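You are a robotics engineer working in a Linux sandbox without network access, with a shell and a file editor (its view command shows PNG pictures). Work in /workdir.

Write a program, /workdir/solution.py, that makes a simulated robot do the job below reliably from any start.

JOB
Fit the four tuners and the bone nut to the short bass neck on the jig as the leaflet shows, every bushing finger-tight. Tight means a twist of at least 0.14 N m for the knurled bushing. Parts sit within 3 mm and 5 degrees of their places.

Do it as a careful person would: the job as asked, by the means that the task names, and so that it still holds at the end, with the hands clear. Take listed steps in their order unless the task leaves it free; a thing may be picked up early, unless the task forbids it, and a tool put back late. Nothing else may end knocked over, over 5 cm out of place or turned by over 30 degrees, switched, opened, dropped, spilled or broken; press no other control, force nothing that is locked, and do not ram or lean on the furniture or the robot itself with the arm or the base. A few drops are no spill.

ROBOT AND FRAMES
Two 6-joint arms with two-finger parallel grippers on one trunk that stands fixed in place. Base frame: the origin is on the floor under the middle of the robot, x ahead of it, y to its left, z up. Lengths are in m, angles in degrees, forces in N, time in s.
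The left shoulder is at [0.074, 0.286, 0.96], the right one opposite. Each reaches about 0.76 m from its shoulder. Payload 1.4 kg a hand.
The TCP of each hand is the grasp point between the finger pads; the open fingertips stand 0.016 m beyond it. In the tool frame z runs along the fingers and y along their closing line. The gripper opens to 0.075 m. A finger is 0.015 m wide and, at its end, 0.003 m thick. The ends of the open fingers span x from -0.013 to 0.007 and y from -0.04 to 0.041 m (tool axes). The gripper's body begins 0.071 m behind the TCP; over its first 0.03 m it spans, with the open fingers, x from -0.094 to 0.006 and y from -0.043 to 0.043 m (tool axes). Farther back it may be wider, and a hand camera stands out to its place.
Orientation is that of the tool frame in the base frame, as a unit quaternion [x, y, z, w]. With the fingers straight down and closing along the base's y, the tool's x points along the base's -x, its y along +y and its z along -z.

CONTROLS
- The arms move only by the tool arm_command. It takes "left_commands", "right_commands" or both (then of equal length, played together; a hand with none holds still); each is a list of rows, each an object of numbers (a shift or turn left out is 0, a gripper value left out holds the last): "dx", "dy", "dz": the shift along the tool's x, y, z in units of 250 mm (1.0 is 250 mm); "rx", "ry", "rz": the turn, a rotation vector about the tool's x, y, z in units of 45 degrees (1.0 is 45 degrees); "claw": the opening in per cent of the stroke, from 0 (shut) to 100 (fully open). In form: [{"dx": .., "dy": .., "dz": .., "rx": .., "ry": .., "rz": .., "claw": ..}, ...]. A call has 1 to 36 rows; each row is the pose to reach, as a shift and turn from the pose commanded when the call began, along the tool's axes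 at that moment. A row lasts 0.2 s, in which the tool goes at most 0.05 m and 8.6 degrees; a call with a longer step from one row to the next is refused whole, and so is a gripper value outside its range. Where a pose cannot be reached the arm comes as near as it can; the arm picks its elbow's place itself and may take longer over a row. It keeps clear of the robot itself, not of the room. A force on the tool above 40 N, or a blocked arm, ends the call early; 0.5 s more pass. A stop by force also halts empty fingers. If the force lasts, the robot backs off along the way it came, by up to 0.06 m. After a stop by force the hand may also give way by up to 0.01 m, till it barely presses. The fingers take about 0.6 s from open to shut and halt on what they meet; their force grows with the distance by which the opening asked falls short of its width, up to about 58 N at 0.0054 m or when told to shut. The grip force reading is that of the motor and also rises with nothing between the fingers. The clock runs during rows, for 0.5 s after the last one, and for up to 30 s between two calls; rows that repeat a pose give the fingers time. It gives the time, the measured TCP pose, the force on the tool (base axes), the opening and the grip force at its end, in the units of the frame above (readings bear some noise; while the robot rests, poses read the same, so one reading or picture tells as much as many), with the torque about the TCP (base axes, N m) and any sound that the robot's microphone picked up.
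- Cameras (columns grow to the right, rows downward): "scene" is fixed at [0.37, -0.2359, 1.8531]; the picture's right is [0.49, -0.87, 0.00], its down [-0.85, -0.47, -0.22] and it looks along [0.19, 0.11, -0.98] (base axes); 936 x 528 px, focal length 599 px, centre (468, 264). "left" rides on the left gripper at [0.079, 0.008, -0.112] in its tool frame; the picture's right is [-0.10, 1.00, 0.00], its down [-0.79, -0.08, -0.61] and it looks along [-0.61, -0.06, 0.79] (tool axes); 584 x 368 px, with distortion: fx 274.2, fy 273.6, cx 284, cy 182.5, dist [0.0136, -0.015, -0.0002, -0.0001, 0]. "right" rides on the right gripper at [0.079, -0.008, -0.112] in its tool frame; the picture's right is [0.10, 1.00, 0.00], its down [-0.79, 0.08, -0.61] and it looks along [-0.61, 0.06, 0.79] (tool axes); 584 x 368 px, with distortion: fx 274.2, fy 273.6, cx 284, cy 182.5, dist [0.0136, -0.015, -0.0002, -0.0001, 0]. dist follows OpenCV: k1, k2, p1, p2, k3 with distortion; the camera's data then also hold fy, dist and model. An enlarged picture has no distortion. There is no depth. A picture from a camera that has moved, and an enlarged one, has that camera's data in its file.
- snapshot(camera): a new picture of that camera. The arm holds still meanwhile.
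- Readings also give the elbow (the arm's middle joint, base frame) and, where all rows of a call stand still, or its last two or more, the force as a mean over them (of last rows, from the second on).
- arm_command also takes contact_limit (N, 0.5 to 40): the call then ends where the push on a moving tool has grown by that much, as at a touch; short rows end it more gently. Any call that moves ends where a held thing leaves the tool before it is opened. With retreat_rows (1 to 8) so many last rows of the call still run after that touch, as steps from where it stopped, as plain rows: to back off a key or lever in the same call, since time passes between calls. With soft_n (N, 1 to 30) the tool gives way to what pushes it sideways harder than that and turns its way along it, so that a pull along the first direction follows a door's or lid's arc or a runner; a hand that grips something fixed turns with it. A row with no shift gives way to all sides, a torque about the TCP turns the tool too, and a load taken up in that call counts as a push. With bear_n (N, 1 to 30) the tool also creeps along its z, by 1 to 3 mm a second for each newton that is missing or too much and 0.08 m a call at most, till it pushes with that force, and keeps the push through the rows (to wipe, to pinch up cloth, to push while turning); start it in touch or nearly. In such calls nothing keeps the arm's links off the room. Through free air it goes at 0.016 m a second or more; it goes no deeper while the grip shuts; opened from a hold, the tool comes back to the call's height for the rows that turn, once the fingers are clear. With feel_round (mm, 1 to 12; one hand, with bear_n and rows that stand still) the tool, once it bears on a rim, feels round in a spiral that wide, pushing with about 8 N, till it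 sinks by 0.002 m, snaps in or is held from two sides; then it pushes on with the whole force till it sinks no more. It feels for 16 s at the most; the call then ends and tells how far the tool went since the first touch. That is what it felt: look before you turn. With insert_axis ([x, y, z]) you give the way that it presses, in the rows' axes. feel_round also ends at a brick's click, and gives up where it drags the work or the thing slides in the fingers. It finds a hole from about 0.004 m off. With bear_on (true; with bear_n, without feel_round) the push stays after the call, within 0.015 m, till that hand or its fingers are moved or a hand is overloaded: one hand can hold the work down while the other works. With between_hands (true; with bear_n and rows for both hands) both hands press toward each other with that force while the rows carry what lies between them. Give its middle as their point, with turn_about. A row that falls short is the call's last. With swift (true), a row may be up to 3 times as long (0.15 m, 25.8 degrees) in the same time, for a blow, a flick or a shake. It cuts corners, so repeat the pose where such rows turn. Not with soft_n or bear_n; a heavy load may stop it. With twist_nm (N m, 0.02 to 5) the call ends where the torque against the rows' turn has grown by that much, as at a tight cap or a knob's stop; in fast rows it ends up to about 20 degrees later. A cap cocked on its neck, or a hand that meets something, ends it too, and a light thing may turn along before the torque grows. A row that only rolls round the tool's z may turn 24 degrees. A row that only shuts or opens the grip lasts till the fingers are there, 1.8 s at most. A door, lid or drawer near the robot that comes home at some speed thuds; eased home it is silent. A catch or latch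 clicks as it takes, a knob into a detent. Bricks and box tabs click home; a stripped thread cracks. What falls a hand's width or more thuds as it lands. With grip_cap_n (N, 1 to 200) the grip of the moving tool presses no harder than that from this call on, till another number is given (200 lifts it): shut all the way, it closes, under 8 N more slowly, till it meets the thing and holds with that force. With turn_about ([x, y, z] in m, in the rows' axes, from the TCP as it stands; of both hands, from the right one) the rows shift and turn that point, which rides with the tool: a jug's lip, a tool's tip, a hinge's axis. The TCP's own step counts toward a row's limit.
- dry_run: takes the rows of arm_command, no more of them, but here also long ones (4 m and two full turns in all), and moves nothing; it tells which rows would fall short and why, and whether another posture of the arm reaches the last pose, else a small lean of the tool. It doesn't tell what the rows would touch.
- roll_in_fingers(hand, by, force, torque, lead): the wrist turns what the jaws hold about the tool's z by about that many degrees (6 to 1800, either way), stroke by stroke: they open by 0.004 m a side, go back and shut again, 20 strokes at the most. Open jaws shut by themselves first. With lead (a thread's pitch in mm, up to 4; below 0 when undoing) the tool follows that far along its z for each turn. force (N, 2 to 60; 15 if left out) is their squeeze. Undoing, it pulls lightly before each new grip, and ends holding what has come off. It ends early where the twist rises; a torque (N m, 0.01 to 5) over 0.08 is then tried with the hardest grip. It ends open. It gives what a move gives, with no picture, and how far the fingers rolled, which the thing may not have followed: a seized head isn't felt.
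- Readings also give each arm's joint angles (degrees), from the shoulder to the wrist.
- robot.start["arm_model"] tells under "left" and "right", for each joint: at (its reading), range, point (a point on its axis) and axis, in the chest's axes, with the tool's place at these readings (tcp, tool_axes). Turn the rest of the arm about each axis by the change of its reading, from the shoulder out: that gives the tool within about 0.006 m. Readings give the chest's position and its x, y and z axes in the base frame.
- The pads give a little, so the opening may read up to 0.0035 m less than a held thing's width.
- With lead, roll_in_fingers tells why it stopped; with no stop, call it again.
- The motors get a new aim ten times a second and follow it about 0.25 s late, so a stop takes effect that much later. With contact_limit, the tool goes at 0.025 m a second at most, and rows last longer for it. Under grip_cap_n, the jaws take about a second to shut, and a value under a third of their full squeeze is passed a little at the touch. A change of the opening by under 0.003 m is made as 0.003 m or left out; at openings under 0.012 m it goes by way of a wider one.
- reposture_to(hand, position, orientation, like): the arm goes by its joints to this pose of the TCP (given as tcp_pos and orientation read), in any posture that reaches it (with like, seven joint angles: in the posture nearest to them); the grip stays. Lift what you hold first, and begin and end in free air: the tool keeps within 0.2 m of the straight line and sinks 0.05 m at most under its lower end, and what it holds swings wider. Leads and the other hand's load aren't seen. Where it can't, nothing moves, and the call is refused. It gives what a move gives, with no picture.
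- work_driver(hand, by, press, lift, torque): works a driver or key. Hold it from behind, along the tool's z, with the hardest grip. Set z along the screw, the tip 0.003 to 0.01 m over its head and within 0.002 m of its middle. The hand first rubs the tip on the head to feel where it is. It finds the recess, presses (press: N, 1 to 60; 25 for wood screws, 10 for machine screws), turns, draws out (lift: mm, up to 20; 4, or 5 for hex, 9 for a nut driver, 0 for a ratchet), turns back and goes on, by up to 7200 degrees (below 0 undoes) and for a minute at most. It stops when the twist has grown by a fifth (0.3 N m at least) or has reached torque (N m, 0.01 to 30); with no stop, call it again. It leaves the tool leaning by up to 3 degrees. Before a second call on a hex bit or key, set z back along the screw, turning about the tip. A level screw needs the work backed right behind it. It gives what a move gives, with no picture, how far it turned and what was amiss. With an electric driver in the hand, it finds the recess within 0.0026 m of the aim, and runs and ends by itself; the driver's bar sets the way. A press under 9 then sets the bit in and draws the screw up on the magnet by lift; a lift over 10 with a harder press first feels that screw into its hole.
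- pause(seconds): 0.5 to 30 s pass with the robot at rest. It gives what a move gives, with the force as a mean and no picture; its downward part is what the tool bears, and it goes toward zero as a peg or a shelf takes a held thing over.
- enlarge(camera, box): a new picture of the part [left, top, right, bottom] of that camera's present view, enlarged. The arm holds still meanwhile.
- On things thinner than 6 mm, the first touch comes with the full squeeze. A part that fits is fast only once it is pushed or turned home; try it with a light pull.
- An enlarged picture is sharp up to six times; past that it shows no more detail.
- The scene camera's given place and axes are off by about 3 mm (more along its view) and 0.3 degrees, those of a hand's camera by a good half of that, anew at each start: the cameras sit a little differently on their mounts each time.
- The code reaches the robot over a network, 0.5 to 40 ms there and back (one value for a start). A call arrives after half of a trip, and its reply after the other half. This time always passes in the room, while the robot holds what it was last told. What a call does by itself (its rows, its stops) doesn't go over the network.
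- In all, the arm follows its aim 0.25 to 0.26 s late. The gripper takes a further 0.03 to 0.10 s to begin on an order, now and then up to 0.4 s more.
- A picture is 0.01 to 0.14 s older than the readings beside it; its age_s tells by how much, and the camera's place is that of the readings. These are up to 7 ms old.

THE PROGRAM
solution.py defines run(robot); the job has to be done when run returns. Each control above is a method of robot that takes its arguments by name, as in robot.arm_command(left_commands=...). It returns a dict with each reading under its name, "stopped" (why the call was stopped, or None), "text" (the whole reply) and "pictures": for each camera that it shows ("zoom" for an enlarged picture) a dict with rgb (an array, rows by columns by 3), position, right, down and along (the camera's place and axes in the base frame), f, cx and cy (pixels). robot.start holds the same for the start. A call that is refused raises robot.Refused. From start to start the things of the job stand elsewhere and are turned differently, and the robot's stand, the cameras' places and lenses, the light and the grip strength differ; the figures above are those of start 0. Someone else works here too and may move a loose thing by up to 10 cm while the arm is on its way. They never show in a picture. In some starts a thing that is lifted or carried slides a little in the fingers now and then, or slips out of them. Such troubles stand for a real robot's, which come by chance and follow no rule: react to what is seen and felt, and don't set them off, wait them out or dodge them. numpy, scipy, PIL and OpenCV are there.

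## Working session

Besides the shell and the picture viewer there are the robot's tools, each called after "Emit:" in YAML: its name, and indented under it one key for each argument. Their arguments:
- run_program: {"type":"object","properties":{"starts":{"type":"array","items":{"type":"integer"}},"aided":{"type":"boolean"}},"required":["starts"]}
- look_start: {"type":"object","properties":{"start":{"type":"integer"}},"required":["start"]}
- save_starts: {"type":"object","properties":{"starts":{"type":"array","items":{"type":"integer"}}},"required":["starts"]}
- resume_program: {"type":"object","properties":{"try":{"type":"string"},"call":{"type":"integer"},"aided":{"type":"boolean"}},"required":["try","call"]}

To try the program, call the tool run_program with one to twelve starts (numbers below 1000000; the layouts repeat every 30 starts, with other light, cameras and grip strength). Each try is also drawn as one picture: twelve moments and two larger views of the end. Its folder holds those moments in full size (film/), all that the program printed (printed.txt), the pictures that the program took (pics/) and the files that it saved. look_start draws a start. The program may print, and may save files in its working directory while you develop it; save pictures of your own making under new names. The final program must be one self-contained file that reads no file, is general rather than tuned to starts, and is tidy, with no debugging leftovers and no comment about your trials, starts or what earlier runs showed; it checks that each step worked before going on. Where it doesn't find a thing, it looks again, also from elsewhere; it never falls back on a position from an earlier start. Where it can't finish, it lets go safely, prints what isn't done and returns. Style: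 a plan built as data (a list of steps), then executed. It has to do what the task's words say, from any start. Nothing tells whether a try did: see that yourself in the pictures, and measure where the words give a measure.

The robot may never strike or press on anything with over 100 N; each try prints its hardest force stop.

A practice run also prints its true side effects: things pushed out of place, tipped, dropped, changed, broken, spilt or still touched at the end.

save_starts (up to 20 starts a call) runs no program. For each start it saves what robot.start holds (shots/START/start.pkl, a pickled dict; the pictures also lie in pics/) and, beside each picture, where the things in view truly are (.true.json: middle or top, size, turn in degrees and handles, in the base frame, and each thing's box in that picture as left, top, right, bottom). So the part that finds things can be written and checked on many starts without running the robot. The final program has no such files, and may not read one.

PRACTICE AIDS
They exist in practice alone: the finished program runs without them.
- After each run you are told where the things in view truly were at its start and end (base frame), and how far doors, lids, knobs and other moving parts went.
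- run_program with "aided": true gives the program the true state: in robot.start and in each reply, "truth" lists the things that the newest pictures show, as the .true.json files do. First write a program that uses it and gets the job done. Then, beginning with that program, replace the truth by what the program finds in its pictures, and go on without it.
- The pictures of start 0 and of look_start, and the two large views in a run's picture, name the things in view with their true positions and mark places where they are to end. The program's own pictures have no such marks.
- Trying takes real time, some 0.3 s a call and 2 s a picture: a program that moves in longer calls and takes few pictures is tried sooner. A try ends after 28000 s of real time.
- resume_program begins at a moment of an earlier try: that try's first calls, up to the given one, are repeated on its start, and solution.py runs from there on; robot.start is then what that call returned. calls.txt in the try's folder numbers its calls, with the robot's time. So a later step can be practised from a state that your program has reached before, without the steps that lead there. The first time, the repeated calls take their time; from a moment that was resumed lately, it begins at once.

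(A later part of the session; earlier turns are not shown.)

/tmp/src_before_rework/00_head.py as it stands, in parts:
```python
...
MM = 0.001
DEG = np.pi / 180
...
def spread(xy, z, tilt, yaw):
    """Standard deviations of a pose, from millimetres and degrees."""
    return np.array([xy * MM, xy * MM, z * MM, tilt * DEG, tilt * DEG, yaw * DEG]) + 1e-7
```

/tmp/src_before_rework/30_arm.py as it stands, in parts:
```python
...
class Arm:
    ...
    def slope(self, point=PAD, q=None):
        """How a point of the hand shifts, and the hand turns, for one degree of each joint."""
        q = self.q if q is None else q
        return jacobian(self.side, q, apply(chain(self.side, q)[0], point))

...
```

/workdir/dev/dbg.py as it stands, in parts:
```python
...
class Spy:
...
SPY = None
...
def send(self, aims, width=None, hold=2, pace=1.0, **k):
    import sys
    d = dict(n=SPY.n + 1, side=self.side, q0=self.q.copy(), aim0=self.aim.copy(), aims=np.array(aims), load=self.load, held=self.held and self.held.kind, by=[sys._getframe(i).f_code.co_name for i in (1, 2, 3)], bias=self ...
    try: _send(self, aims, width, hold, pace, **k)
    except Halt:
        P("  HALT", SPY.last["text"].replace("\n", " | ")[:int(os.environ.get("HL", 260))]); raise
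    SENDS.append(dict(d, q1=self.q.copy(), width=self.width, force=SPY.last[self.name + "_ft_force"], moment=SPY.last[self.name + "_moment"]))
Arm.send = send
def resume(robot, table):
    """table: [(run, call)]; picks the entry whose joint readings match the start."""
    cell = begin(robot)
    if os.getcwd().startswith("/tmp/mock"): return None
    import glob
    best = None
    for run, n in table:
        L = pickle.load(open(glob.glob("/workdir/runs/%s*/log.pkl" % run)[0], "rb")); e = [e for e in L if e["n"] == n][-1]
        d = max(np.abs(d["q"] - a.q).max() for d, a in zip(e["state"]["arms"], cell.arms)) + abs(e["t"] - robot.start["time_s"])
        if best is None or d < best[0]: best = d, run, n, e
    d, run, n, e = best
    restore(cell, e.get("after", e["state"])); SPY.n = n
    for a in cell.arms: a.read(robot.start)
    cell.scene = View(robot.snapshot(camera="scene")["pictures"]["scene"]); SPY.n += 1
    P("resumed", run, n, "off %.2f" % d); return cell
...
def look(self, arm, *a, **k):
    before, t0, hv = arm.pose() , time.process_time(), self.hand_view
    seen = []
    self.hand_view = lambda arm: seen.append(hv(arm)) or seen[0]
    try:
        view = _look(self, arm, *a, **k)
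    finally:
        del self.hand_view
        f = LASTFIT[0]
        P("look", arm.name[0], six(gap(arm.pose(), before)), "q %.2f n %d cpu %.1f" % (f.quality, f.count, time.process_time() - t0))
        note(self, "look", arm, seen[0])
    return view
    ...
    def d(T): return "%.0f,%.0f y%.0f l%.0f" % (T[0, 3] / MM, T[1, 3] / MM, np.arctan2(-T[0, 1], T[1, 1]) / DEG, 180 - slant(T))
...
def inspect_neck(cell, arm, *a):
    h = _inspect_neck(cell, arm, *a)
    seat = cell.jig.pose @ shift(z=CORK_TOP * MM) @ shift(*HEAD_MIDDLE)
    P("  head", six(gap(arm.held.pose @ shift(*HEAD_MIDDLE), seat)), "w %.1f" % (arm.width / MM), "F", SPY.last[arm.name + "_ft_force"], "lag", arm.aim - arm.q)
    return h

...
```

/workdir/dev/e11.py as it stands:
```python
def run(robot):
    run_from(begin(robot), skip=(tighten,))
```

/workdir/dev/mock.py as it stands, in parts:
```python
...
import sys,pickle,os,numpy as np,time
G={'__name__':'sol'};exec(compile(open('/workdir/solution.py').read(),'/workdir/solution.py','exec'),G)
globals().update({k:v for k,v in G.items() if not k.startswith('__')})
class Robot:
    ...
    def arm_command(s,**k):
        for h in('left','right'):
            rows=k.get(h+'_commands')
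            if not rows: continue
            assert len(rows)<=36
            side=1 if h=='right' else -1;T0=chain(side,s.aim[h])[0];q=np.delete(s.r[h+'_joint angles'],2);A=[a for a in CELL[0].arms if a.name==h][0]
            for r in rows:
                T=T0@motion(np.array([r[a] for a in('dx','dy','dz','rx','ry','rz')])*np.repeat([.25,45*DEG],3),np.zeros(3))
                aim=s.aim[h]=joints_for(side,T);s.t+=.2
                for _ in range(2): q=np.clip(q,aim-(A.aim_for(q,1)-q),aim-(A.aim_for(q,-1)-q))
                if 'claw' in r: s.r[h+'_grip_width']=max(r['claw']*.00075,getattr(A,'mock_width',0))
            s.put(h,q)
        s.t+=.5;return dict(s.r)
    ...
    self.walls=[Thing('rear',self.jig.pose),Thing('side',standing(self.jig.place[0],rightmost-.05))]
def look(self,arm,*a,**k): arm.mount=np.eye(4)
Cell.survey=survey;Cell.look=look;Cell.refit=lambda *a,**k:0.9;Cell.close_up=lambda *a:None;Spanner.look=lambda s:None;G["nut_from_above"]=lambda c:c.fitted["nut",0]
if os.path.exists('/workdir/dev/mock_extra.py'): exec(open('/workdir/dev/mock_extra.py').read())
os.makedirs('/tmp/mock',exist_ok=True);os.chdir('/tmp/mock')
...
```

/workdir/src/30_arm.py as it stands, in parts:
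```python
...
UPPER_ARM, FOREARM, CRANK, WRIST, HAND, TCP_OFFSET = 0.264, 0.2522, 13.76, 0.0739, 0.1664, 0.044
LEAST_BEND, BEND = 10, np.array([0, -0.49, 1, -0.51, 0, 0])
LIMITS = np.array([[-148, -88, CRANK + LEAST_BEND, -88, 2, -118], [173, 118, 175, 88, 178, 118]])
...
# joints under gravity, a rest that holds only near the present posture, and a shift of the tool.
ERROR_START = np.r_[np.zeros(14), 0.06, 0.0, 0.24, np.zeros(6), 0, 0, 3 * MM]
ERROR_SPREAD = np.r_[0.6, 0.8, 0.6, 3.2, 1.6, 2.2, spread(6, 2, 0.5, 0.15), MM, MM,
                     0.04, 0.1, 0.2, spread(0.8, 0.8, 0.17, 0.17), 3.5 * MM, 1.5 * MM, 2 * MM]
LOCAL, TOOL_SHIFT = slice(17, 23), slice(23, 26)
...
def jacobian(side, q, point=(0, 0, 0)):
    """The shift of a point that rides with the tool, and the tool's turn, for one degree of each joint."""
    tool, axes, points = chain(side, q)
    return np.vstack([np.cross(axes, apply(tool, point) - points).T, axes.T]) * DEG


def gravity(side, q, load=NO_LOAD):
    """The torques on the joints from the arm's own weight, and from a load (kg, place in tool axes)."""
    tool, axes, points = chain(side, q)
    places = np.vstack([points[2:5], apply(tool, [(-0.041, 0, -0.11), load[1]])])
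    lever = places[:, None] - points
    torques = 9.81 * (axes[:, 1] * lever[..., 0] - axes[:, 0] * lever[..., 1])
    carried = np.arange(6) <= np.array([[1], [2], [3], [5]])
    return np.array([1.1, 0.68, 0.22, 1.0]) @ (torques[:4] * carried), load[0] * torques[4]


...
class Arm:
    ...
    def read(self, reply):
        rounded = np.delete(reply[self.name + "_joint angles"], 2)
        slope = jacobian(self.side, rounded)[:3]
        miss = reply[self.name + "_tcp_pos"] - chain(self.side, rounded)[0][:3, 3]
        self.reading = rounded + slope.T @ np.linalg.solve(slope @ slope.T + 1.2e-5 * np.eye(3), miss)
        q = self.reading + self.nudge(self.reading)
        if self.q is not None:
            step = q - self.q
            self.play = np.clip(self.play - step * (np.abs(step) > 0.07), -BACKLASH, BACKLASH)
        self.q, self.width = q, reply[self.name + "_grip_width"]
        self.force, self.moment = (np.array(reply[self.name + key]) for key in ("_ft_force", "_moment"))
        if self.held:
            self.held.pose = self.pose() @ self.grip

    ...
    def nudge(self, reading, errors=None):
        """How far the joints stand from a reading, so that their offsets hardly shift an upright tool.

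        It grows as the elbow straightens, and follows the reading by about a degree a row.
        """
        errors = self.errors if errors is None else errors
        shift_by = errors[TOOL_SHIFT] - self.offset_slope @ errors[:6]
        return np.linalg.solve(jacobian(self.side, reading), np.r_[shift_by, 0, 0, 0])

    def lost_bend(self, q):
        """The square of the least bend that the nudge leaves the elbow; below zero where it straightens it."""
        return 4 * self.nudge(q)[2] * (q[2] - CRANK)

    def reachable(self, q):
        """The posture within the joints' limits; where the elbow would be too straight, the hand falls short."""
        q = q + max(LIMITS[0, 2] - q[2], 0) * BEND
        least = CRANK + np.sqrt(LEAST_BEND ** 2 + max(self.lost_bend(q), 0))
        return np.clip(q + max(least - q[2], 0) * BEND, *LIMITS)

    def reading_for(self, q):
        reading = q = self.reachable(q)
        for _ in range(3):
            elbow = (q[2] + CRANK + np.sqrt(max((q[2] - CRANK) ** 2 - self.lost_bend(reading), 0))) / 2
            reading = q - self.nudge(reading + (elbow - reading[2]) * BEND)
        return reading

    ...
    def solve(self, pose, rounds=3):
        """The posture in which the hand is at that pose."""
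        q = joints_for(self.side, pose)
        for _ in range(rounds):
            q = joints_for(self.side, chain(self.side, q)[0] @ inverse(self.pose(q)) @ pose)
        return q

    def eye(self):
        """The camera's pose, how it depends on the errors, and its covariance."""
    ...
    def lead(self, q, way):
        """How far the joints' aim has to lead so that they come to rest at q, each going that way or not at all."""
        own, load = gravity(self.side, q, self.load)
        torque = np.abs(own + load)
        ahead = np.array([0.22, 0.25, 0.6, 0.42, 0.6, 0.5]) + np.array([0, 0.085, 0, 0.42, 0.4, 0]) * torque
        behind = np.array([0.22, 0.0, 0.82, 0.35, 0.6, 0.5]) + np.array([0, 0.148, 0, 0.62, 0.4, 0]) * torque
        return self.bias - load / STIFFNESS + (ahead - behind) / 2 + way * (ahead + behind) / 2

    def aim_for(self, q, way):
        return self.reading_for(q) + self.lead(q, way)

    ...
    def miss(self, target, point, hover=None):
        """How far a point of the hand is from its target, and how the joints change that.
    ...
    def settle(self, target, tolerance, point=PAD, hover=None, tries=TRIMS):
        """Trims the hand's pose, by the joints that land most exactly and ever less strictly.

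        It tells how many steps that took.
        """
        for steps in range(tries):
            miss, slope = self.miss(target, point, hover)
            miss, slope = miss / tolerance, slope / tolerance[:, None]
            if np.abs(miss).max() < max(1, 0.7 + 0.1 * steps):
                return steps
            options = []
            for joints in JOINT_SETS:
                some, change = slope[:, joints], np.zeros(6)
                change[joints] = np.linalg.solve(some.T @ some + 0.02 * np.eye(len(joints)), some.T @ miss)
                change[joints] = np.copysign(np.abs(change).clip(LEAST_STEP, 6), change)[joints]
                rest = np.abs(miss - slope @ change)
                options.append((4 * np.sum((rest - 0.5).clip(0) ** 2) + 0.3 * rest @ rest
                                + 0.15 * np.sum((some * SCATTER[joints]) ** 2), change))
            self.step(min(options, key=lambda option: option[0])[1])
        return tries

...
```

```bash
cd /workdir; python - <<'EOF'
p='src/30_arm.py';s=open(p).read()
def rep(a,b):
    global s
    assert s.count(a)==1,(s.count(a),a)
    s=s.replace(a,b)
rep('''        shift_by = errors[TOOL_SHIFT] - self.offset_slope @ errors[:6]
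        return np.linalg.solve(jacobian(self.side, reading), np.r_[shift_by, 0, 0, 0])
''','''        twist = np.r_[errors[TOOL_SHIFT] - self.offset_slope @ errors[:6], 0, 0, 0]
        return damped(jacobian(self.side, reading), twist, 0.01 * DEG)
''')
rep('''        slope = jacobian(self.side, rounded)[:3]
''','')
rep("rounded + slope.T @ np.linalg.solve(slope @ slope.T + 1.2e-5 * np.eye(3), miss)","rounded + damped(jacobian(self.side, rounded)[:3], miss, 0.0035)")
rep('''def gravity(''','''def damped(slope, miss, damping):
    """The damped least-squares step that makes up for a miss."""
    return slope.T @ np.linalg.solve(slope @ slope.T + damping ** 2 * np.eye(len(miss)), miss)


def gravity(''')
rep("np.linalg.solve(some.T @ some + 0.02 * np.eye(len(joints)), some.T @ miss)","damped(some, miss, 0.14)")
rep("ERROR_START = np.r_[np.zeros(14), 0.06, 0.0, 0.24, np.zeros(6), 0, 0, 3 * MM]","ERROR_START = np.r_[np.zeros(6), 2 * MM, 0, -3 * MM, 0, -0.7 * DEG, 0, 0, 0, 0.06, 0, 0.24, np.zeros(9)]")
rep("spread(6, 2, 0.5, 0.15)","spread(6, 2, 0.35, 0.15)")
open(p,'w').write(s)
EOF
cd dev; python t61.py
```

```text
start0    1   5 first [ -0.1   0.1  -0.5  -0.6  -0.9  -0.4] rms [  0.1   0.6   0.2   0.2   0.2   0.1] c [ -1.2   2.3  -2.1] d0 [  0.0  -0.3  -0.1  -0.1   0.9   0.3] sh [  2.1   0.5  -3.2  -0.0  -0.8  -0.0] rest [ -0.1  -0.0  -0.2] len [  0.0  -0.4]
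start2   -1  31 first [ -2.7  -1.2  -0.2  -0.3   1.2  -4.5] rms [  0.8   1.2   0.6   0.2   0.3   0.2] c [  2.9  -1.3   0.6] d0 [ -0.0   0.3  -0.0   1.2  -0.8  -4.2] sh [  2.0   0.4  -3.2   0.2  -0.8  -0.0] rest [ -2.6  -0.1  -0.2] len [  0.5   0.4]
start2    1   4 first [ -4.2   2.6   2.3   0.9   0.1  -2.2] rms [  1.4   0.9   1.1   0.4   0.3   0.4] c [ -3.6   1.0   0.8] d0 [ -0.5   0.2  -0.4  -0.1  -0.3   1.7] sh [ -2.0   1.5  -2.1   0.0  -0.6  -0.0] rest [ -1.4   0.1   0.8] len [ -0.3   0.0]
start3   -1  37 first [ -0.2  -6.0   0.3   0.9  -1.4  -0.7] rms [  1.1   1.1   0.7   0.3   0.5   0.3] c [ -1.5  -3.3   0.9] d0 [  0.1  -0.0   0.2  -0.8   1.0  -0.7] sh [ -0.8  -4.6  -3.8  -0.0  -1.2  -0.0] rest [  0.4  -0.5  -0.5] len [  0.6   1.6]
start3    1   3 first [  2.2  -2.5   4.0  -1.9  -1.4   2.4] rms [  0.8   1.7   2.6   0.6   0.7   0.4] c [ -2.0   4.7   2.5] d0 [  0.4   0.3  -0.2  -0.3   2.2  -2.0] sh [  2.3  -5.4  -2.1  -0.1  -0.8  -0.0] rest [ -0.2  -0.5   0.9] len [  0.7  -0.0]
start9   -1  43 first [ -1.3  -5.5   1.8   0.6   0.4   2.0] rms [  1.3   1.4   0.7   0.2   0.6   0.5] c [  2.6   0.9  -0.9] d0 [  0.4  -0.2   0.1   0.7   1.0   2.4] sh [  0.5  -5.2  -2.7  -0.1  -1.0  -0.0] rest [ -0.3  -0.3   0.8] len [  1.5   1.6]
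start9    1   6 first [ -1.0  -3.7   1.2  -0.8  -0.5   0.1] rms [  1.3   1.1   1.4   0.4   0.5   0.1] c [  0.3   1.6   0.5] d0 [  0.1  -0.1   0.2  -0.1   0.8   0.1] sh [  1.4  -4.1  -2.5  -0.2  -0.9  -0.0] rest [  0.1  -0.2   0.6] len [ -0.2  -0.1]
start0   -1  26 first [  1.0   3.1   1.6   1.8   2.0   1.4] rms [  1.5   1.0   0.7   0.2   0.3   0.3] c [ 10.2   1.6  -0.2] d0 [  0.6   0.2  -0.0   2.8   1.3   2.1] sh [  4.6  -0.6  -4.2  -0.1  -0.7  -0.0] rest [ -1.7   0.1   0.7] len [  1.2   0.1]
start0    1   8 first [  0.2   0.4  -0.6  -0.5  -0.9  -0.4] rms [  0.7   1.1   0.8   0.3   0.3   0.2] c [ -2.1   2.3  -1.6] d0 [  0.0  -0.1  -0.3  -0.1   1.0   0.3] sh [  2.6  -0.2  -3.0   0.2  -0.7  -0.0] rest [  0.1  -0.1   0.0] len [  0.4   0.1]
start10  -1  28 first [  0.5   1.1  -1.8  -1.5   0.7   2.9] rms [  1.0   1.2   0.8   0.2   0.2   0.3] c [  2.8   1.9   0.4] d0 [ -0.5   0.3  -0.0   0.8  -1.1   2.5] sh [  4.8   0.9  -4.0   0.1  -0.6   0.0] rest [ -0.8   0.1  -0.6] len [  0.2  -1.3]
start11  -1  10 first [-12.5  -5.6   5.2  -1.5  -2.1   1.7] rms [  2.3   3.4   1.3   0.3   0.6   0.2] c [-10.2   2.6   0.3] d0 [ -0.1  -0.4  -0.3  -2.3  -0.7   1.9] sh [-11.0  -2.1  -1.4   0.2  -0.3  -0.0] rest [  1.5  -0.5   1.7] len [  2.8   1.1]
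start11   1   2 first [-10.4  -9.8   1.5  -1.9   2.9  -0.6] rms [  1.3   2.1   0.5   0.3   0.1   0.1] c [ 13.3   0.7  -2.4] d0 [  0.2  -0.2   0.1   3.6   0.9   0.7] sh [ -5.1  -3.1  -2.1   0.1  -0.9   0.0] rest [ -2.0  -0.0   1.0] len [ -0.1  -0.6]
start4   -1  14 first [  1.7  -5.2   2.9   2.1   6.8   0.4] rms [  1.5   2.0   1.1   0.3   0.2   0.3] c [ 29.3  -3.2  -1.4] d0 [  0.5   0.7  -0.0   6.7   2.3   0.9] sh [  7.4  -2.1  -5.6   0.3  -1.2  -0.0] rest [  0.5  -0.1   0.0] len [  0.9  -1.2]
start5   -1  19 first [ -1.4  -1.0   1.4  -0.7  -4.2   1.6] rms [  0.9   1.1   0.8   0.2   0.2   0.2] c [-18.0   4.3   0.8] d0 [  0.3   0.1  -0.2  -3.7  -0.3   2.1] sh [  1.4  -1.2  -2.7   0.0  -0.6  -0.0] rest [ -1.1   0.1  -1.9] len [  0.5  -1.5]
start6   -1  21 first [ -6.3   2.8   0.3   2.8   2.7  -3.8] rms [  0.9   1.3   1.1   0.2   0.6   0.2] c [  8.9  -3.8  -0.5] d0 [  1.0  -0.4   0.4   2.7   2.8  -3.0] sh [  1.4   2.1  -0.8  -0.4  -0.3  -0.0] rest [ -3.9   0.4   2.5] len [ -0.5   0.3]
start7   -1  25 first [  5.4   4.0   4.0   0.4   3.4  -0.8] rms [  1.7   1.9   1.0   0.2   0.3   0.2] c [ 14.0  -2.5   0.8] d0 [  0.0   0.2   0.2   3.3   0.2  -0.8] sh [ 10.6   6.3  -2.2   0.1  -0.8  -0.1] rest [ -1.5  -1.6   1.2] len [  0.7   0.4]
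start8   -1  20 first [ -2.9  -4.9  -2.2   0.1   1.5  -0.6] rms [  1.1   1.6   1.2   0.2   0.3   0.5] c [  7.4  -1.3  -0.7] d0 [  0.2  -0.1   0.4   1.6   0.5  -0.4] sh [  1.3  -4.9  -4.3  -0.1  -0.8  -0.0] rest [ -1.2  -0.5  -0.4] len [  0.1  -0.6]
0 45 72 rms [  1.2   1.6   0.9   0.2   0.6   0.4] max [  5.7   6.1   3.2   0.7   2.3   1.1]
45 60 69 rms [  1.4   1.5   0.9   0.3   0.3   0.3] max [  4.9   3.4   3.3   0.8   1.1   1.0]
60 200 161 rms [  1.2   1.4   0.9   0.2   0.3   0.3] max [  4.8   6.6   4.5   0.6   2.2   1.7]
-0.027 4.598 [ 20.0  49.3  56.0 -11.5  60.0  30.0]
-0.01 0.049 [ 20.0  57.9  38.4  -2.6  60.0  30.0]
0 0.000 [ 20.0  65.1  23.8   4.9  60.0  30.0]
0.01 0.001 [ 20.0  65.1  23.8   4.9  60.0  30.0]
0.027 0.017 [ 20.0  65.1  23.8   4.9  60.0  30.0]
```

```bash
cd /workdir; python - <<'EOF'
p='src/30_arm.py';s=open(p).read()
def rep(a,b):
    global s
    assert s.count(a)==1,(s.count(a),a)
    s=s.replace(a,b)
rep('''        q = q + max(LIMITS[0, 2] - q[2], 0) * BEND
        least = CRANK + np.sqrt(LEAST_BEND ** 2 + max(self.lost_bend(q), 0))
        return np.clip(q + max(least - q[2], 0) * BEND, *LIMITS)
''','''        for _ in range(3):
            q = q + max(CRANK + np.sqrt(LEAST_BEND ** 2 + max(self.lost_bend(q), 0)) - q[2], 0) * BEND
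        return np.clip(q, *LIMITS)
''')
open(p,'w').write(s)
p='dev/mock.py';s=open(p).read()
rep("q=np.clip(q,aim-(A.aim_for(q,1)-q),aim-(A.aim_for(q,-1)-q))","q=np.clip(q,aim-A.lead(q,1),aim-A.lead(q,-1))")
rep("def look(self,arm,*a,**k): arm.mount=np.eye(4)","def look(self,arm,*a,**k):\n    if arm.mount is None: arm.errors[3]=float(os.environ.get('P','0').split(',')[-1 if arm.side>0 else 0]);arm.q=arm.reading+arm.nudge(arm.reading)\n    arm.mount=np.eye(4)")
rep("            for r in rows:\n","            prev=np.zeros(6)\n            for r in rows:\n                cur=np.array([r[a] for a in('dx','dy','dz','rx','ry','rz')]);assert np.linalg.norm((cur-prev)[:3])*.25<.05;prev=cur\n")
open(p,'w').write(s)
p='dev/dbg.py';s=open(p).read()
rep('"lag", arm.aim - arm.q)','"lag", arm.aim - arm.reading)')
rep('''d = dict(n=SPY.n + 1, side=self.side, q0=self.q.copy(),''','''d = dict(n=SPY.n + 1, side=self.side, q0=self.q.copy(), r0=self.reading.copy(),''')
rep("SENDS.append(dict(d, q1=self.q.copy(),","SENDS.append(dict(d, q1=self.q.copy(), r1=self.reading.copy(), t=SPY.t,")
rep('''np.abs(d["q"] - a.q).max()''','''np.abs(d["reading"] - a.reading).max()''')
rep('''"q %.2f n %d cpu %.1f" % (f.quality, f.count, time.process_time() - t0))''','''"q %.2f n %d cpu %.1f" % (f.quality, f.count, time.process_time() - t0), "el %.0f/%.0f c %.0f" % (arm.reading[2], arm.q[2], (arm.errors[TOOL_SHIFT] - arm.offset_slope @ arm.errors[:6])[0] / MM))''')
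open(p,'w').write(s)
EOF
cd dev; python t61.py | tail -5; cd ..; python dev/build.py dev/dbg.py dev/e11.py; (P=-5.5 python dev/mock.py 0 9 11 > /tmp/m1.txt 2>&1 &  P=6 python dev/mock.py 0 4 11 > /tmp/m2.txt 2>&1; wait); grep -h "LEG\|PRINT\|mock\|Error\|FAILED\|LEFT\|:" /tmp/m1.txt /tmp/m2.txt | cut -c1-150
```

```text
-0.027 0.008 [ 20.0  46.5  61.7 -14.5  60.0  30.0]
-0.01 0.000 [ 20.0  56.7  40.9  -3.8  60.0  30.0]
0 0.000 [ 20.0  65.1  23.8   4.9  60.0  30.0]
0.01 0.001 [ 20.0  65.1  23.8   4.9  60.0  30.0]
0.027 0.017 [ 20.0  65.1  23.8   4.9  60.0  30.0]
built 1960 lines
[2 2s] LEG tuner left 528,215 y31 l0 -> 523,208 y-114 l0 w 11.8 tilt 0 stage cost 3.9 cpu 5.6
[5 14s] LEG tuner left 526,216 y97 l0 -> 523,208 y-114 l0 w 11.8 tilt 0 stage cost 4.4 cpu 5.3
[16 37s] LEG tuner left 520,218 y-78 l56 -> 701,168 y-12 l56 w 11.8 tilt 0.0 last cost 1.4 cpu 2.3
[28 58s] LEG tuner left 495,137 y-99 l56 -> 701,123 y-12 l56 w 11.8 tilt 0.0 last cost 4.6 cpu 2.9
tuner 3 in its pocket: no arm can take the tuner where it has to go
tuner 3 in its pocket: no arm can take the tuner where it has to go
tuner 3 in its pocket: no arm can take the tuner where it has to go
tuner 3 in its pocket: no arm can take the tuner where it has to go
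tuner 3 in its pocket: no arm can take the tuner where it has to go
[44 93s] LEFT ['tuner 3 in its pocket', 'tuner 4 in its pocket', 'the neck over the posts', 'washer 1 on its post', 'washer 2 on its post', 'washer 3 
mock 0 sim 94 s, cpu 38 s
[2 2s] LEG tuner left 500,217 y-114 l0 -> 498,232 y90 l0 w 11.8 tilt 0 stage cost 3.9 cpu 5.4
[5 14s] LEG tuner left 500,217 y-114 l0 -> 498,232 y90 l0 w 11.8 tilt 0 stage cost 4.1 cpu 5.3
[16 36s] LEG tuner left 490,227 y30 l56 -> 706,258 y0 l56 w 11.8 tilt 0.0 last cost 1.1 cpu 2.3
[28 58s] LEG tuner left 507,350 y-82 l0 -> 509,352 y72 l0 w 11.8 tilt 0 stage cost 4.2 cpu 4.7
[39 79s] LEG tuner left 499,350 y-6 l56 -> 706,214 y-6 l56 w 11.8 tilt 0.0 last cost 1.2 cpu 1.8
[51 102s] LEG tuner left 462,155 y2 l56 -> 706,170 y-12 l56 w 11.8 tilt 0.0 last cost 2.1 cpu 2.4
tuner 4 in its pocket: no arm can take the tuner where it has to go
tuner 4 in its pocket: no arm can take the tuner where it has to go
tuner 4 in its pocket: no arm can take the tuner where it has to go
tuner 4 in its pocket: no arm can take the tuner where it has to go
tuner 4 in its pocket: no arm can take the tuner where it has to go
[67 137s] LEFT ['tuner 4 in its pocket', 'the neck over the posts', 'washer 1 on its post', 'washer 2 on its post', 'washer 3 on its post', 'washer 4 
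mock 9 sim 137 s, cpu 39 s
[2 2s] LEG tuner left 486,421 y-67 l56 -> 704,312 y48 l56 w 11.8 tilt 0.0 last cost 1.3 cpu 1.9
[5 14s] LEG tuner left 490,413 y-55 l0 -> 485,412 y60 l0 w 11.8 tilt 0 stage cost 4.1 cpu 5.0
[17 34s] LEG tuner left 474,409 y-0 l56 -> 701,317 y0 l56 w 11.8 tilt 0.0 last cost 1.1 cpu 1.8
[29 55s] LEG tuner left 443,298 y-15 l56 -> 702,272 y0 l56 w 11.8 tilt 0.0 last cost 1.1 cpu 2.3
[41 77s] LEG tuner left 483,129 y-88 l0 -> 485,132 y54 l0 w 11.8 tilt 0 stage cost 4.1 cpu 5.7
[52 99s] LEG tuner left 474,130 y6 l56 -> 702,227 y0 l56 w 11.8 tilt 0.0 last cost 1.1 cpu 2.5
[64 121s] LEG tuner left 420,194 y33 l56 -> 702,184 y-12 l56 w 11.8 tilt 0.0 last cost 1.2 cpu 2.5
[76 144s] LEG neck right y -330 cant 24 lean 35 roll 12 width 44.7 cost 8.4 cpu 1.1
the neck over the posts: no arm can take the neck to the jig
the neck over the posts: no arm can take the neck to the jig
the neck over the posts: no arm can take the neck to the jig
the neck over the posts: no arm can take the neck to the jig
the neck over the posts: no arm can take the neck to the jig
[84 171s] LEFT ['the neck over the posts', 'washer 1 on its post', 'washer 2 on its post', 'washer 3 on its post', 'washer 4 on its post', 'bushing 1 
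mock 11 sim 171 s, cpu 30 s
[2 2s] LEG tuner left 528,215 y31 l0 -> 523,208 y-114 l0 w 11.8 tilt 0 stage cost 3.9 cpu 5.7
[5 14s] LEG tuner left 528,215 y31 l0 -> 523,208 y-114 l0 w 11.8 tilt 0 stage cost 3.9 cpu 5.6
[16 35s] LEG tuner left 517,212 y-12 l44 -> 703,167 y-12 l44 w 11.8 tilt 0.0 last cost 0.9 cpu 2.4
[27 56s] LEG tuner left 495,136 y-99 l48 -> 702,123 y-12 l48 w 11.8 tilt 0.0 last cost 1.0 cpu 2.6
[38 77s] LEG tuner left 471,12 y-138 l0 -> 456,31 y18 l0 w 11.8 tilt 0 stage cost 4.0 cpu 7.0
[49 100s] LEG tuner left 447,33 y-18 l52 -> 702,78 y-18 l52 w 11.8 tilt 0.0 last cost 1.0 cpu 3.4
[60 121s] LEG tuner left 429,-93 y-117 l56 -> 701,34 y-18 l56 w 11.8 tilt 0.0 last cost 1.1 cpu 3.1
[71 143s] LEG neck right y -285 cant 26 lean 35 roll 4 width 42.7 cost 2.7 cpu 3.0
[75 160s] LEG neck right y -285 cant 26 lean 35 roll 4 width 42.7 cost 2.6 cpu 3.2
[88 184s] LEG washer left 486,-122 y-48 l44 -> 703,167 y-12 l44 w 24.0 tilt 0.0 last cost 1.3 cpu 1.2
[102 217s] LEG washer left 488,-169 y-48 l48 -> 703,124 y-24 l48 w 24.0 tilt 0.0 last cost 1.4 cpu 1.2
[115 242s] LEG washer left 489,-217 y-48 l52 -> 702,79 y-24 l52 w 24.0 tilt 0.0 last cost 1.4 cpu 1.4
[128 265s] LEG washer right 491,-264 y-48 l56 -> 702,28 y30 l56 w 24.0 tilt 8.0 last cost 2.4 cpu 1.3
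[142 298s] LEG bushing right 517,-404 y-0 l0 -> 446,-10 y-0 l0 w 20.3 tilt 0 stage cost 4.4 cpu 2.4
[153 319s] LEG bushing left 437,-11 y-0 l48 -> 702,166 y-0 l48 w 20.3 tilt 0.0 last cost 1.4 cpu 1.5
[167 353s] LEG bushing right 583,-491 y-0 l20 -> 442,-10 y-0 l20 w 20.3 tilt 0 stage cost 4.8 cpu 2.2
[180 383s] LEG bushing left 437,-9 y-18 l48 -> 703,123 y-18 l48 w 20.3 tilt 0.0 last cost 1.4 cpu 1.5
[195 417s] LEG bushing right 428,-438 y-0 l0 -> 446,-10 y-0 l0 w 20.3 tilt 0 stage cost 4.4 cpu 2.8
[208 447s] LEG bushing left 437,-8 y-24 l52 -> 702,79 y-24 l52 w 20.3 tilt 0.0 last cost 1.4 cpu 1.7
[222 481s] LEG bushing right 603,-560 y-0 l52 -> 702,28 y30 l52 w 20.3 tilt 12.0 last cost 3.1 cpu 0.8
[237 515s] LEG nut right 519,-571 y-12 l52 -> 689,-14 y-0 l52 w 4.8 tilt 8.0 last cost 2.1 cpu 0.1
[252 549s] LEFT []
mock 0 sim 550 s, cpu 61 s
[2 2s] LEG tuner left 510,540 y17 l32 -> 657,417 y12 l32 w 11.8 tilt 0.0 last cost 0.7 cpu 1.8
[5 13s] LEG tuner left 510,540 y17 l32 -> 657,417 y12 l32 w 11.8 tilt 0.0 last cost 0.6 cpu 1.8
[16 32s] LEG tuner left 460,387 y-96 l0 -> 465,392 y90 l0 w 11.8 tilt 0 stage cost 3.6 cpu 5.1
[27 55s] LEG tuner left 461,389 y-0 l32 -> 656,373 y-0 l32 w 11.8 tilt 0.0 last cost 0.6 cpu 1.9
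[38 76s] LEG tuner left 404,280 y-78 l32 -> 656,328 y-0 l32 w 11.8 tilt 0.0 last cost 0.6 cpu 2.5
[49 97s] LEG tuner left 409,530 y30 l32 -> 656,283 y-0 l32 w 11.8 tilt 0.0 last cost 0.6 cpu 2.0
[60 118s] LEG neck left y -300 cant 20 lean -25 roll 2 width 43.7 cost 1.2 cpu 1.5
[75 144s] LEG washer left 440,155 y-60 l32 -> 657,417 y12 l32 w 24.0 tilt 0.0 last cost 1.1 cpu 1.4
[88 168s] LEG washer left 430,108 y-60 l32 -> 657,373 y-6 l32 w 24.0 tilt 0.0 last cost 1.0 cpu 1.4
[101 193s] LEG washer left 421,61 y-60 l32 -> 657,329 y-18 l32 w 24.0 tilt 0.0 last cost 1.0 cpu 1.6
[114 217s] LEG washer left 411,14 y-60 l32 -> 657,284 y-24 l32 w 24.0 tilt 0.0 last cost 1.0 cpu 1.6
[127 242s] LEG bushing left 443,-144 y-12 l36 -> 656,418 y-12 l36 w 20.3 tilt 0.0 last cost 1.1 cpu 1.4
[141 268s] LEG bushing right 584,-184 y-96 l0 -> 457,-31 y-42 l0 w 20.3 tilt 0 stage cost 4.3 cpu 2.7
[145 285s] LEG bushing right 584,-184 y-96 l0 -> 457,-31 y-42 l0 w 20.3 tilt 0 stage cost 4.3 cpu 2.7
[156 306s] LEG bushing left 451,-32 y18 l32 -> 657,373 y-6 l32 w 20.3 tilt 0.0 last cost 1.0 cpu 1.6
[170 338s] LEG bushing right 536,-223 y48 l0 -> 397,-109 y48 l0 w 20.3 tilt 0 stage cost 4.0 cpu 2.8
[182 368s] LEG bushing left 391,-111 y0 l32 -> 656,328 y-0 l32 w 20.3 tilt 0.0 last cost 1.0 cpu 1.5
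[196 401s] LEG bushing right 515,-354 y18 l0 -> 397,-109 y18 l0 w 20.3 tilt 0 stage cost 4.0 cpu 2.4
[209 431s] LEG bushing left 390,-111 y0 l32 -> 656,283 y-0 l32 w 20.3 tilt 0.0 last cost 1.0 cpu 1.5
[223 464s] LEG nut left 491,218 y19 l28 -> 645,238 y-0 l28 w 4.8 tilt 0.0 last cost 0.6 cpu 0.1
[239 496s] LEFT []
mock 4 sim 497 s, cpu 46 s
[2 2s] LEG tuner left 486,421 y-67 l56 -> 704,312 y48 l56 w 11.8 tilt 0.0 last cost 1.3 cpu 1.9
[5 14s] LEG tuner left 486,421 y-67 l56 -> 704,312 y48 l56 w 11.8 tilt 0.0 last cost 1.3 cpu 1.9
[16 35s] LEG tuner left 445,298 y-15 l44 -> 703,272 y0 l44 w 11.8 tilt 0.0 last cost 0.9 cpu 2.4
[27 57s] LEG tuner left 485,137 y-112 l48 -> 703,225 y24 l48 w 11.8 tilt 0.0 last cost 1.5 cpu 2.6
[38 81s] LEG tuner left 422,195 y33 l44 -> 703,183 y-12 l44 w 11.8 tilt 0.0 last cost 0.9 cpu 2.5
[49 102s] LEG neck left y -270 cant 26 lean -35 roll 8 width 42.0 cost 4.9 cpu 1.9
[63 127s] LEG washer left 478,42 y-48 l44 -> 703,319 y-18 l44 w 24.0 tilt 0.0 last cost 1.3 cpu 1.4
[76 151s] LEG washer left 479,-6 y-48 l44 -> 704,275 y-24 l44 w 24.0 tilt 0.0 last cost 1.3 cpu 1.4
[89 175s] LEG washer left 479,-54 y-48 l44 -> 704,230 y-24 l44 w 24.0 tilt 0.0 last cost 1.3 cpu 1.4
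[102 200s] LEG washer left 480,-102 y-48 l44 -> 703,183 y-12 l44 w 24.0 tilt 0.0 last cost 1.3 cpu 1.3
[115 225s] LEG bushing right 541,-282 y48 l20 -> 443,109 y48 l20 w 20.3 tilt 0 stage cost 4.7 cpu 2.5
[119 242s] LEG bushing right 541,-282 y48 l20 -> 443,109 y48 l20 w 20.3 tilt 0 stage cost 4.7 cpu 2.6
[130 261s] LEG bushing left 438,109 y0 l44 -> 703,317 y0 l44 w 20.3 tilt 0.0 last cost 1.3 cpu 1.4
[144 295s] LEG bushing right 490,-286 y48 l20 -> 443,109 y48 l20 w 20.3 tilt 0 stage cost 4.7 cpu 2.6
[156 323s] LEG bushing left 438,109 y0 l44 -> 703,272 y0 l44 w 20.3 tilt 0.0 last cost 1.3 cpu 1.4
[170 357s] LEG bushing left 432,-269 y-48 l52 -> 704,232 y-42 l52 w 20.3 tilt 0.0 last cost 1.4 cpu 1.2
[184 383s] LEG bushing right 578,-398 y-78 l28 -> 441,110 y-6 l28 w 20.3 tilt 0 stage cost 4.8 cpu 2.2
[197 413s] LEG bushing left 441,104 y60 l44 -> 703,183 y-12 l44 w 20.3 tilt 0.0 last cost 1.3 cpu 1.4
[211 448s] LEG nut left 424,42 y53 l44 -> 691,137 y0 l44 w 4.8 tilt 0.0 last cost 1.0 cpu 0.1
[226 480s] LEFT []
mock 11 sim 480 s, cpu 41 s
```

```bash
cd /workdir; cp solution.py /tmp/sol_mock.py; sed -i "s#open('/workdir/solution.py').read()#open(os.environ.get('SOL','/workdir/solution.py')).read()#" dev/mock.py; (SOL=/tmp/sol_mock.py P=-2.5 nohup python dev/mock.py 0 6 8 9 11 12 15 17 18 > /tmp/m1.txt 2>&1; SOL=/tmp/sol_mock.py P=-3.7 nohup python dev/mock.py 0 6 8 9 11 12 15 17 18 1 2 > /tmp/m2.txt 2>&1) > /dev/null 2>&1 &
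```

```text
(no output)
```

Emit:
run_program:
  starts: [4,5,11]

```text
start 4: the program ran to its end; ended at 716 s after 448 calls; force stops 0; side effects: none; picture: runs/031_start4/film.png
truly, at the start (base frame, m): short bass neck middle [0.57, 0.182, 0.754], turned -89.0 degrees; bone nut middle [0.494, 0.219, 0.745], turned -71.0 degrees; bass tuner middle [0.534, 0.543, 0.766], turned -85.0 degrees; washer middle [0.442, 0.152, 0.756], turned -102.0 degrees; bass tuner middle [0.44, 0.391, 0.766], turned 84.0 degrees; washer middle [0.432, 0.105, 0.756], turned -102.0 degrees; bass tuner middle [0.43, 0.542, 0.766], turned -60.0 degrees; washer middle [0.423, 0.058, 0.756], turned -102.0 degrees; bass tuner middle [0.409, 0.256, 0.766], turned -168.0 degrees; washer middle [0.413, 0.011, 0.756], turned -102.0 degrees; knurled bushing middle [0.535, -0.224, 0.744], turned -17.0 degrees; knurled bushing middle [0.584, -0.182, 0.744], turned 131.0 degrees; knurled bushing middle [0.513, -0.355, 0.744], turned -90.0 degrees; knurled bushing middle [0.447, -0.145, 0.744], turned -5.0 degrees; washer rest middle [0.422, 0.054, 0.747], turned -102.0 degrees
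truly, at the end (base frame, m): short bass neck middle [0.643, 0.152, 0.779], turned -90.0 degrees; bone nut middle [0.648, 0.235, 0.794], turned -90.0 degrees; bass tuner middle [0.68, 0.415, 0.784], turned -89.0 degrees; washer middle [0.66, 0.415, 0.787], turned -41.0 degrees; bass tuner middle [0.68, 0.37, 0.784], turned -90.0 degrees; washer middle [0.66, 0.37, 0.787], turned -42.0 degrees; bass tuner middle [0.68, 0.28, 0.784], turned -90.0 degrees; washer middle [0.66, 0.325, 0.787], turned -44.0 degrees; bass tuner middle [0.68, 0.325, 0.784], turned -90.0 degrees; washer middle [0.66, 0.28, 0.787], turned -62.0 degrees; knurled bushing middle [0.66, 0.325, 0.798], turned -15.0 degrees; knurled bushing middle [0.66, 0.37, 0.798], turned 140.0 degrees; knurled bushing middle [0.66, 0.28, 0.798], turned -92.0 degrees; knurled bushing middle [0.66, 0.415, 0.798], turned 1.0 degrees
bushing 2 on its post: the bushing is not where it was

start 5: the program ran to its end; ended at 718 s after 485 calls; force stops 0; side effects: none; picture: runs/031_start5/film.png
truly, at the start (base frame, m): short bass neck middle [0.526, 0.149, 0.755], turned -92.0 degrees; bone nut middle [0.425, -0.296, 0.745], turned -32.0 degrees; bass tuner middle [0.504, 0.544, 0.766], turned -15.0 degrees; washer middle [0.442, 0.158, 0.756], turned -94.0 degrees; bass tuner middle [0.413, 0.381, 0.766], turned -129.0 degrees; washer middle [0.439, 0.11, 0.756], turned -94.0 degrees; bass tuner middle [0.407, 0.29, 0.766], turned 167.0 degrees; washer middle [0.436, 0.062, 0.756], turned -94.0 degrees; bass tuner middle [0.372, 0.168, 0.766], turned 177.0 degrees; washer middle [0.433, 0.014, 0.756], turned -94.0 degrees; knurled bushing middle [0.392, -0.178, 0.744], turned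 -109.0 degrees; knurled bushing middle [0.424, -0.11, 0.744], turned -160.0 degrees; knurled bushing middle [0.548, -0.281, 0.744], turned -33.0 degrees; knurled bushing middle [0.66, -0.245, 0.744], turned -131.0 degrees; valve middle [0.518, -0.445, 0.793], turned -90.0 degrees; washer rest middle [0.436, 0.058, 0.747], turned -94.0 degrees
truly, at the end (base frame, m): short bass neck middle [0.644, 0.151, 0.779], turned -90.0 degrees; bone nut middle [0.649, 0.235, 0.794], turned -90.0 degrees; bass tuner middle [0.68, 0.415, 0.784], turned -90.0 degrees; washer middle [0.66, 0.415, 0.787], turned -56.0 degrees; bass tuner middle [0.68, 0.324, 0.784], turned -90.0 degrees; washer middle [0.66, 0.37, 0.787], turned -52.0 degrees; bass tuner middle [0.68, 0.369, 0.784], turned -90.0 degrees; washer middle [0.66, 0.324, 0.787], turned -55.0 degrees; bass tuner middle [0.68, 0.279, 0.784], turned -90.0 degrees; washer middle [0.66, 0.279, 0.787], turned -62.0 degrees; knurled bushing middle [0.66, 0.37, 0.798], turned -108.0 degrees; knurled bushing middle [0.66, 0.415, 0.798], turned -162.0 degrees; knurled bushing middle [0.66, 0.28, 0.798], turned -35.0 degrees; knurled bushing middle [0.66, 0.325, 0.798], turned -136.0 degrees

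start 11: the program ran to its end; ended at 966 s after 603 calls; force stops 0; side effects: none; picture: runs/031_start11/film.png
truly, at the start (base frame, m): short bass neck middle [0.594, 0.093, 0.755], turned -87.0 degrees; bone nut middle [0.427, 0.047, 0.745], turned 143.0 degrees; bass tuner middle [0.48, 0.396, 0.766], turned 155.0 degrees; washer middle [0.482, 0.038, 0.756], turned -89.0 degrees; bass tuner middle [0.47, 0.291, 0.766], turned -105.0 degrees; washer middle [0.483, -0.01, 0.756], turned -89.0 degrees; bass tuner middle [0.441, 0.213, 0.766], turned -45.0 degrees; washer middle [0.483, -0.058, 0.756], turned -89.0 degrees; bass tuner middle [0.468, 0.117, 0.766], turned 134.0 degrees; washer middle [0.484, -0.106, 0.756], turned -89.0 degrees; knurled bushing middle [0.542, -0.281, 0.744], turned 121.0 degrees; knurled bushing middle [0.579, -0.401, 0.744], turned 74.0 degrees; knurled bushing middle [0.491, -0.285, 0.744], turned -57.0 degrees; knurled bushing middle [0.437, -0.274, 0.744], turned -129.0 degrees; washer rest middle [0.483, -0.062, 0.747], turned -89.0 degrees; valve middle [0.568, -0.545, 0.793], turned -90.0 degrees
truly, at the end (base frame, m): short bass neck middle [0.693, 0.052, 0.779], turned -90.0 degrees; bone nut middle [0.698, 0.136, 0.794], turned 90.0 degrees; bass tuner middle [0.73, 0.315, 0.784], turned -90.0 degrees; washer middle [0.71, 0.315, 0.787], turned -23.0 degrees; bass tuner middle [0.73, 0.271, 0.784], turned -89.0 degrees; washer middle [0.711, 0.27, 0.787], turned -50.0 degrees; bass tuner middle [0.73, 0.18, 0.784], turned -91.0 degrees; washer middle [0.711, 0.225, 0.787], turned -67.0 degrees; bass tuner middle [0.73, 0.225, 0.784], turned -90.0 degrees; washer middle [0.71, 0.18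, 0.787], turned -61.0 degrees; knurled bushing middle [0.71, 0.315, 0.798], turned 125.0 degrees; knurled bushing middle [0.71, 0.18, 0.798], turned 74.0 degrees; knurled bushing middle [0.71, 0.27, 0.798], turned -54.0 degrees; knurled bushing middle [0.71, 0.225, 0.798], turned -133.0 degrees
the neck over the posts: the right arm was stopped: stopped in row 7 (right hand): the arm was blocked; the commanded pose is now the measured one
the neck over the posts: the right arm was stopped: stopped in row 3 (right hand): the arm was blocked; the commanded pose is now the measured one
```

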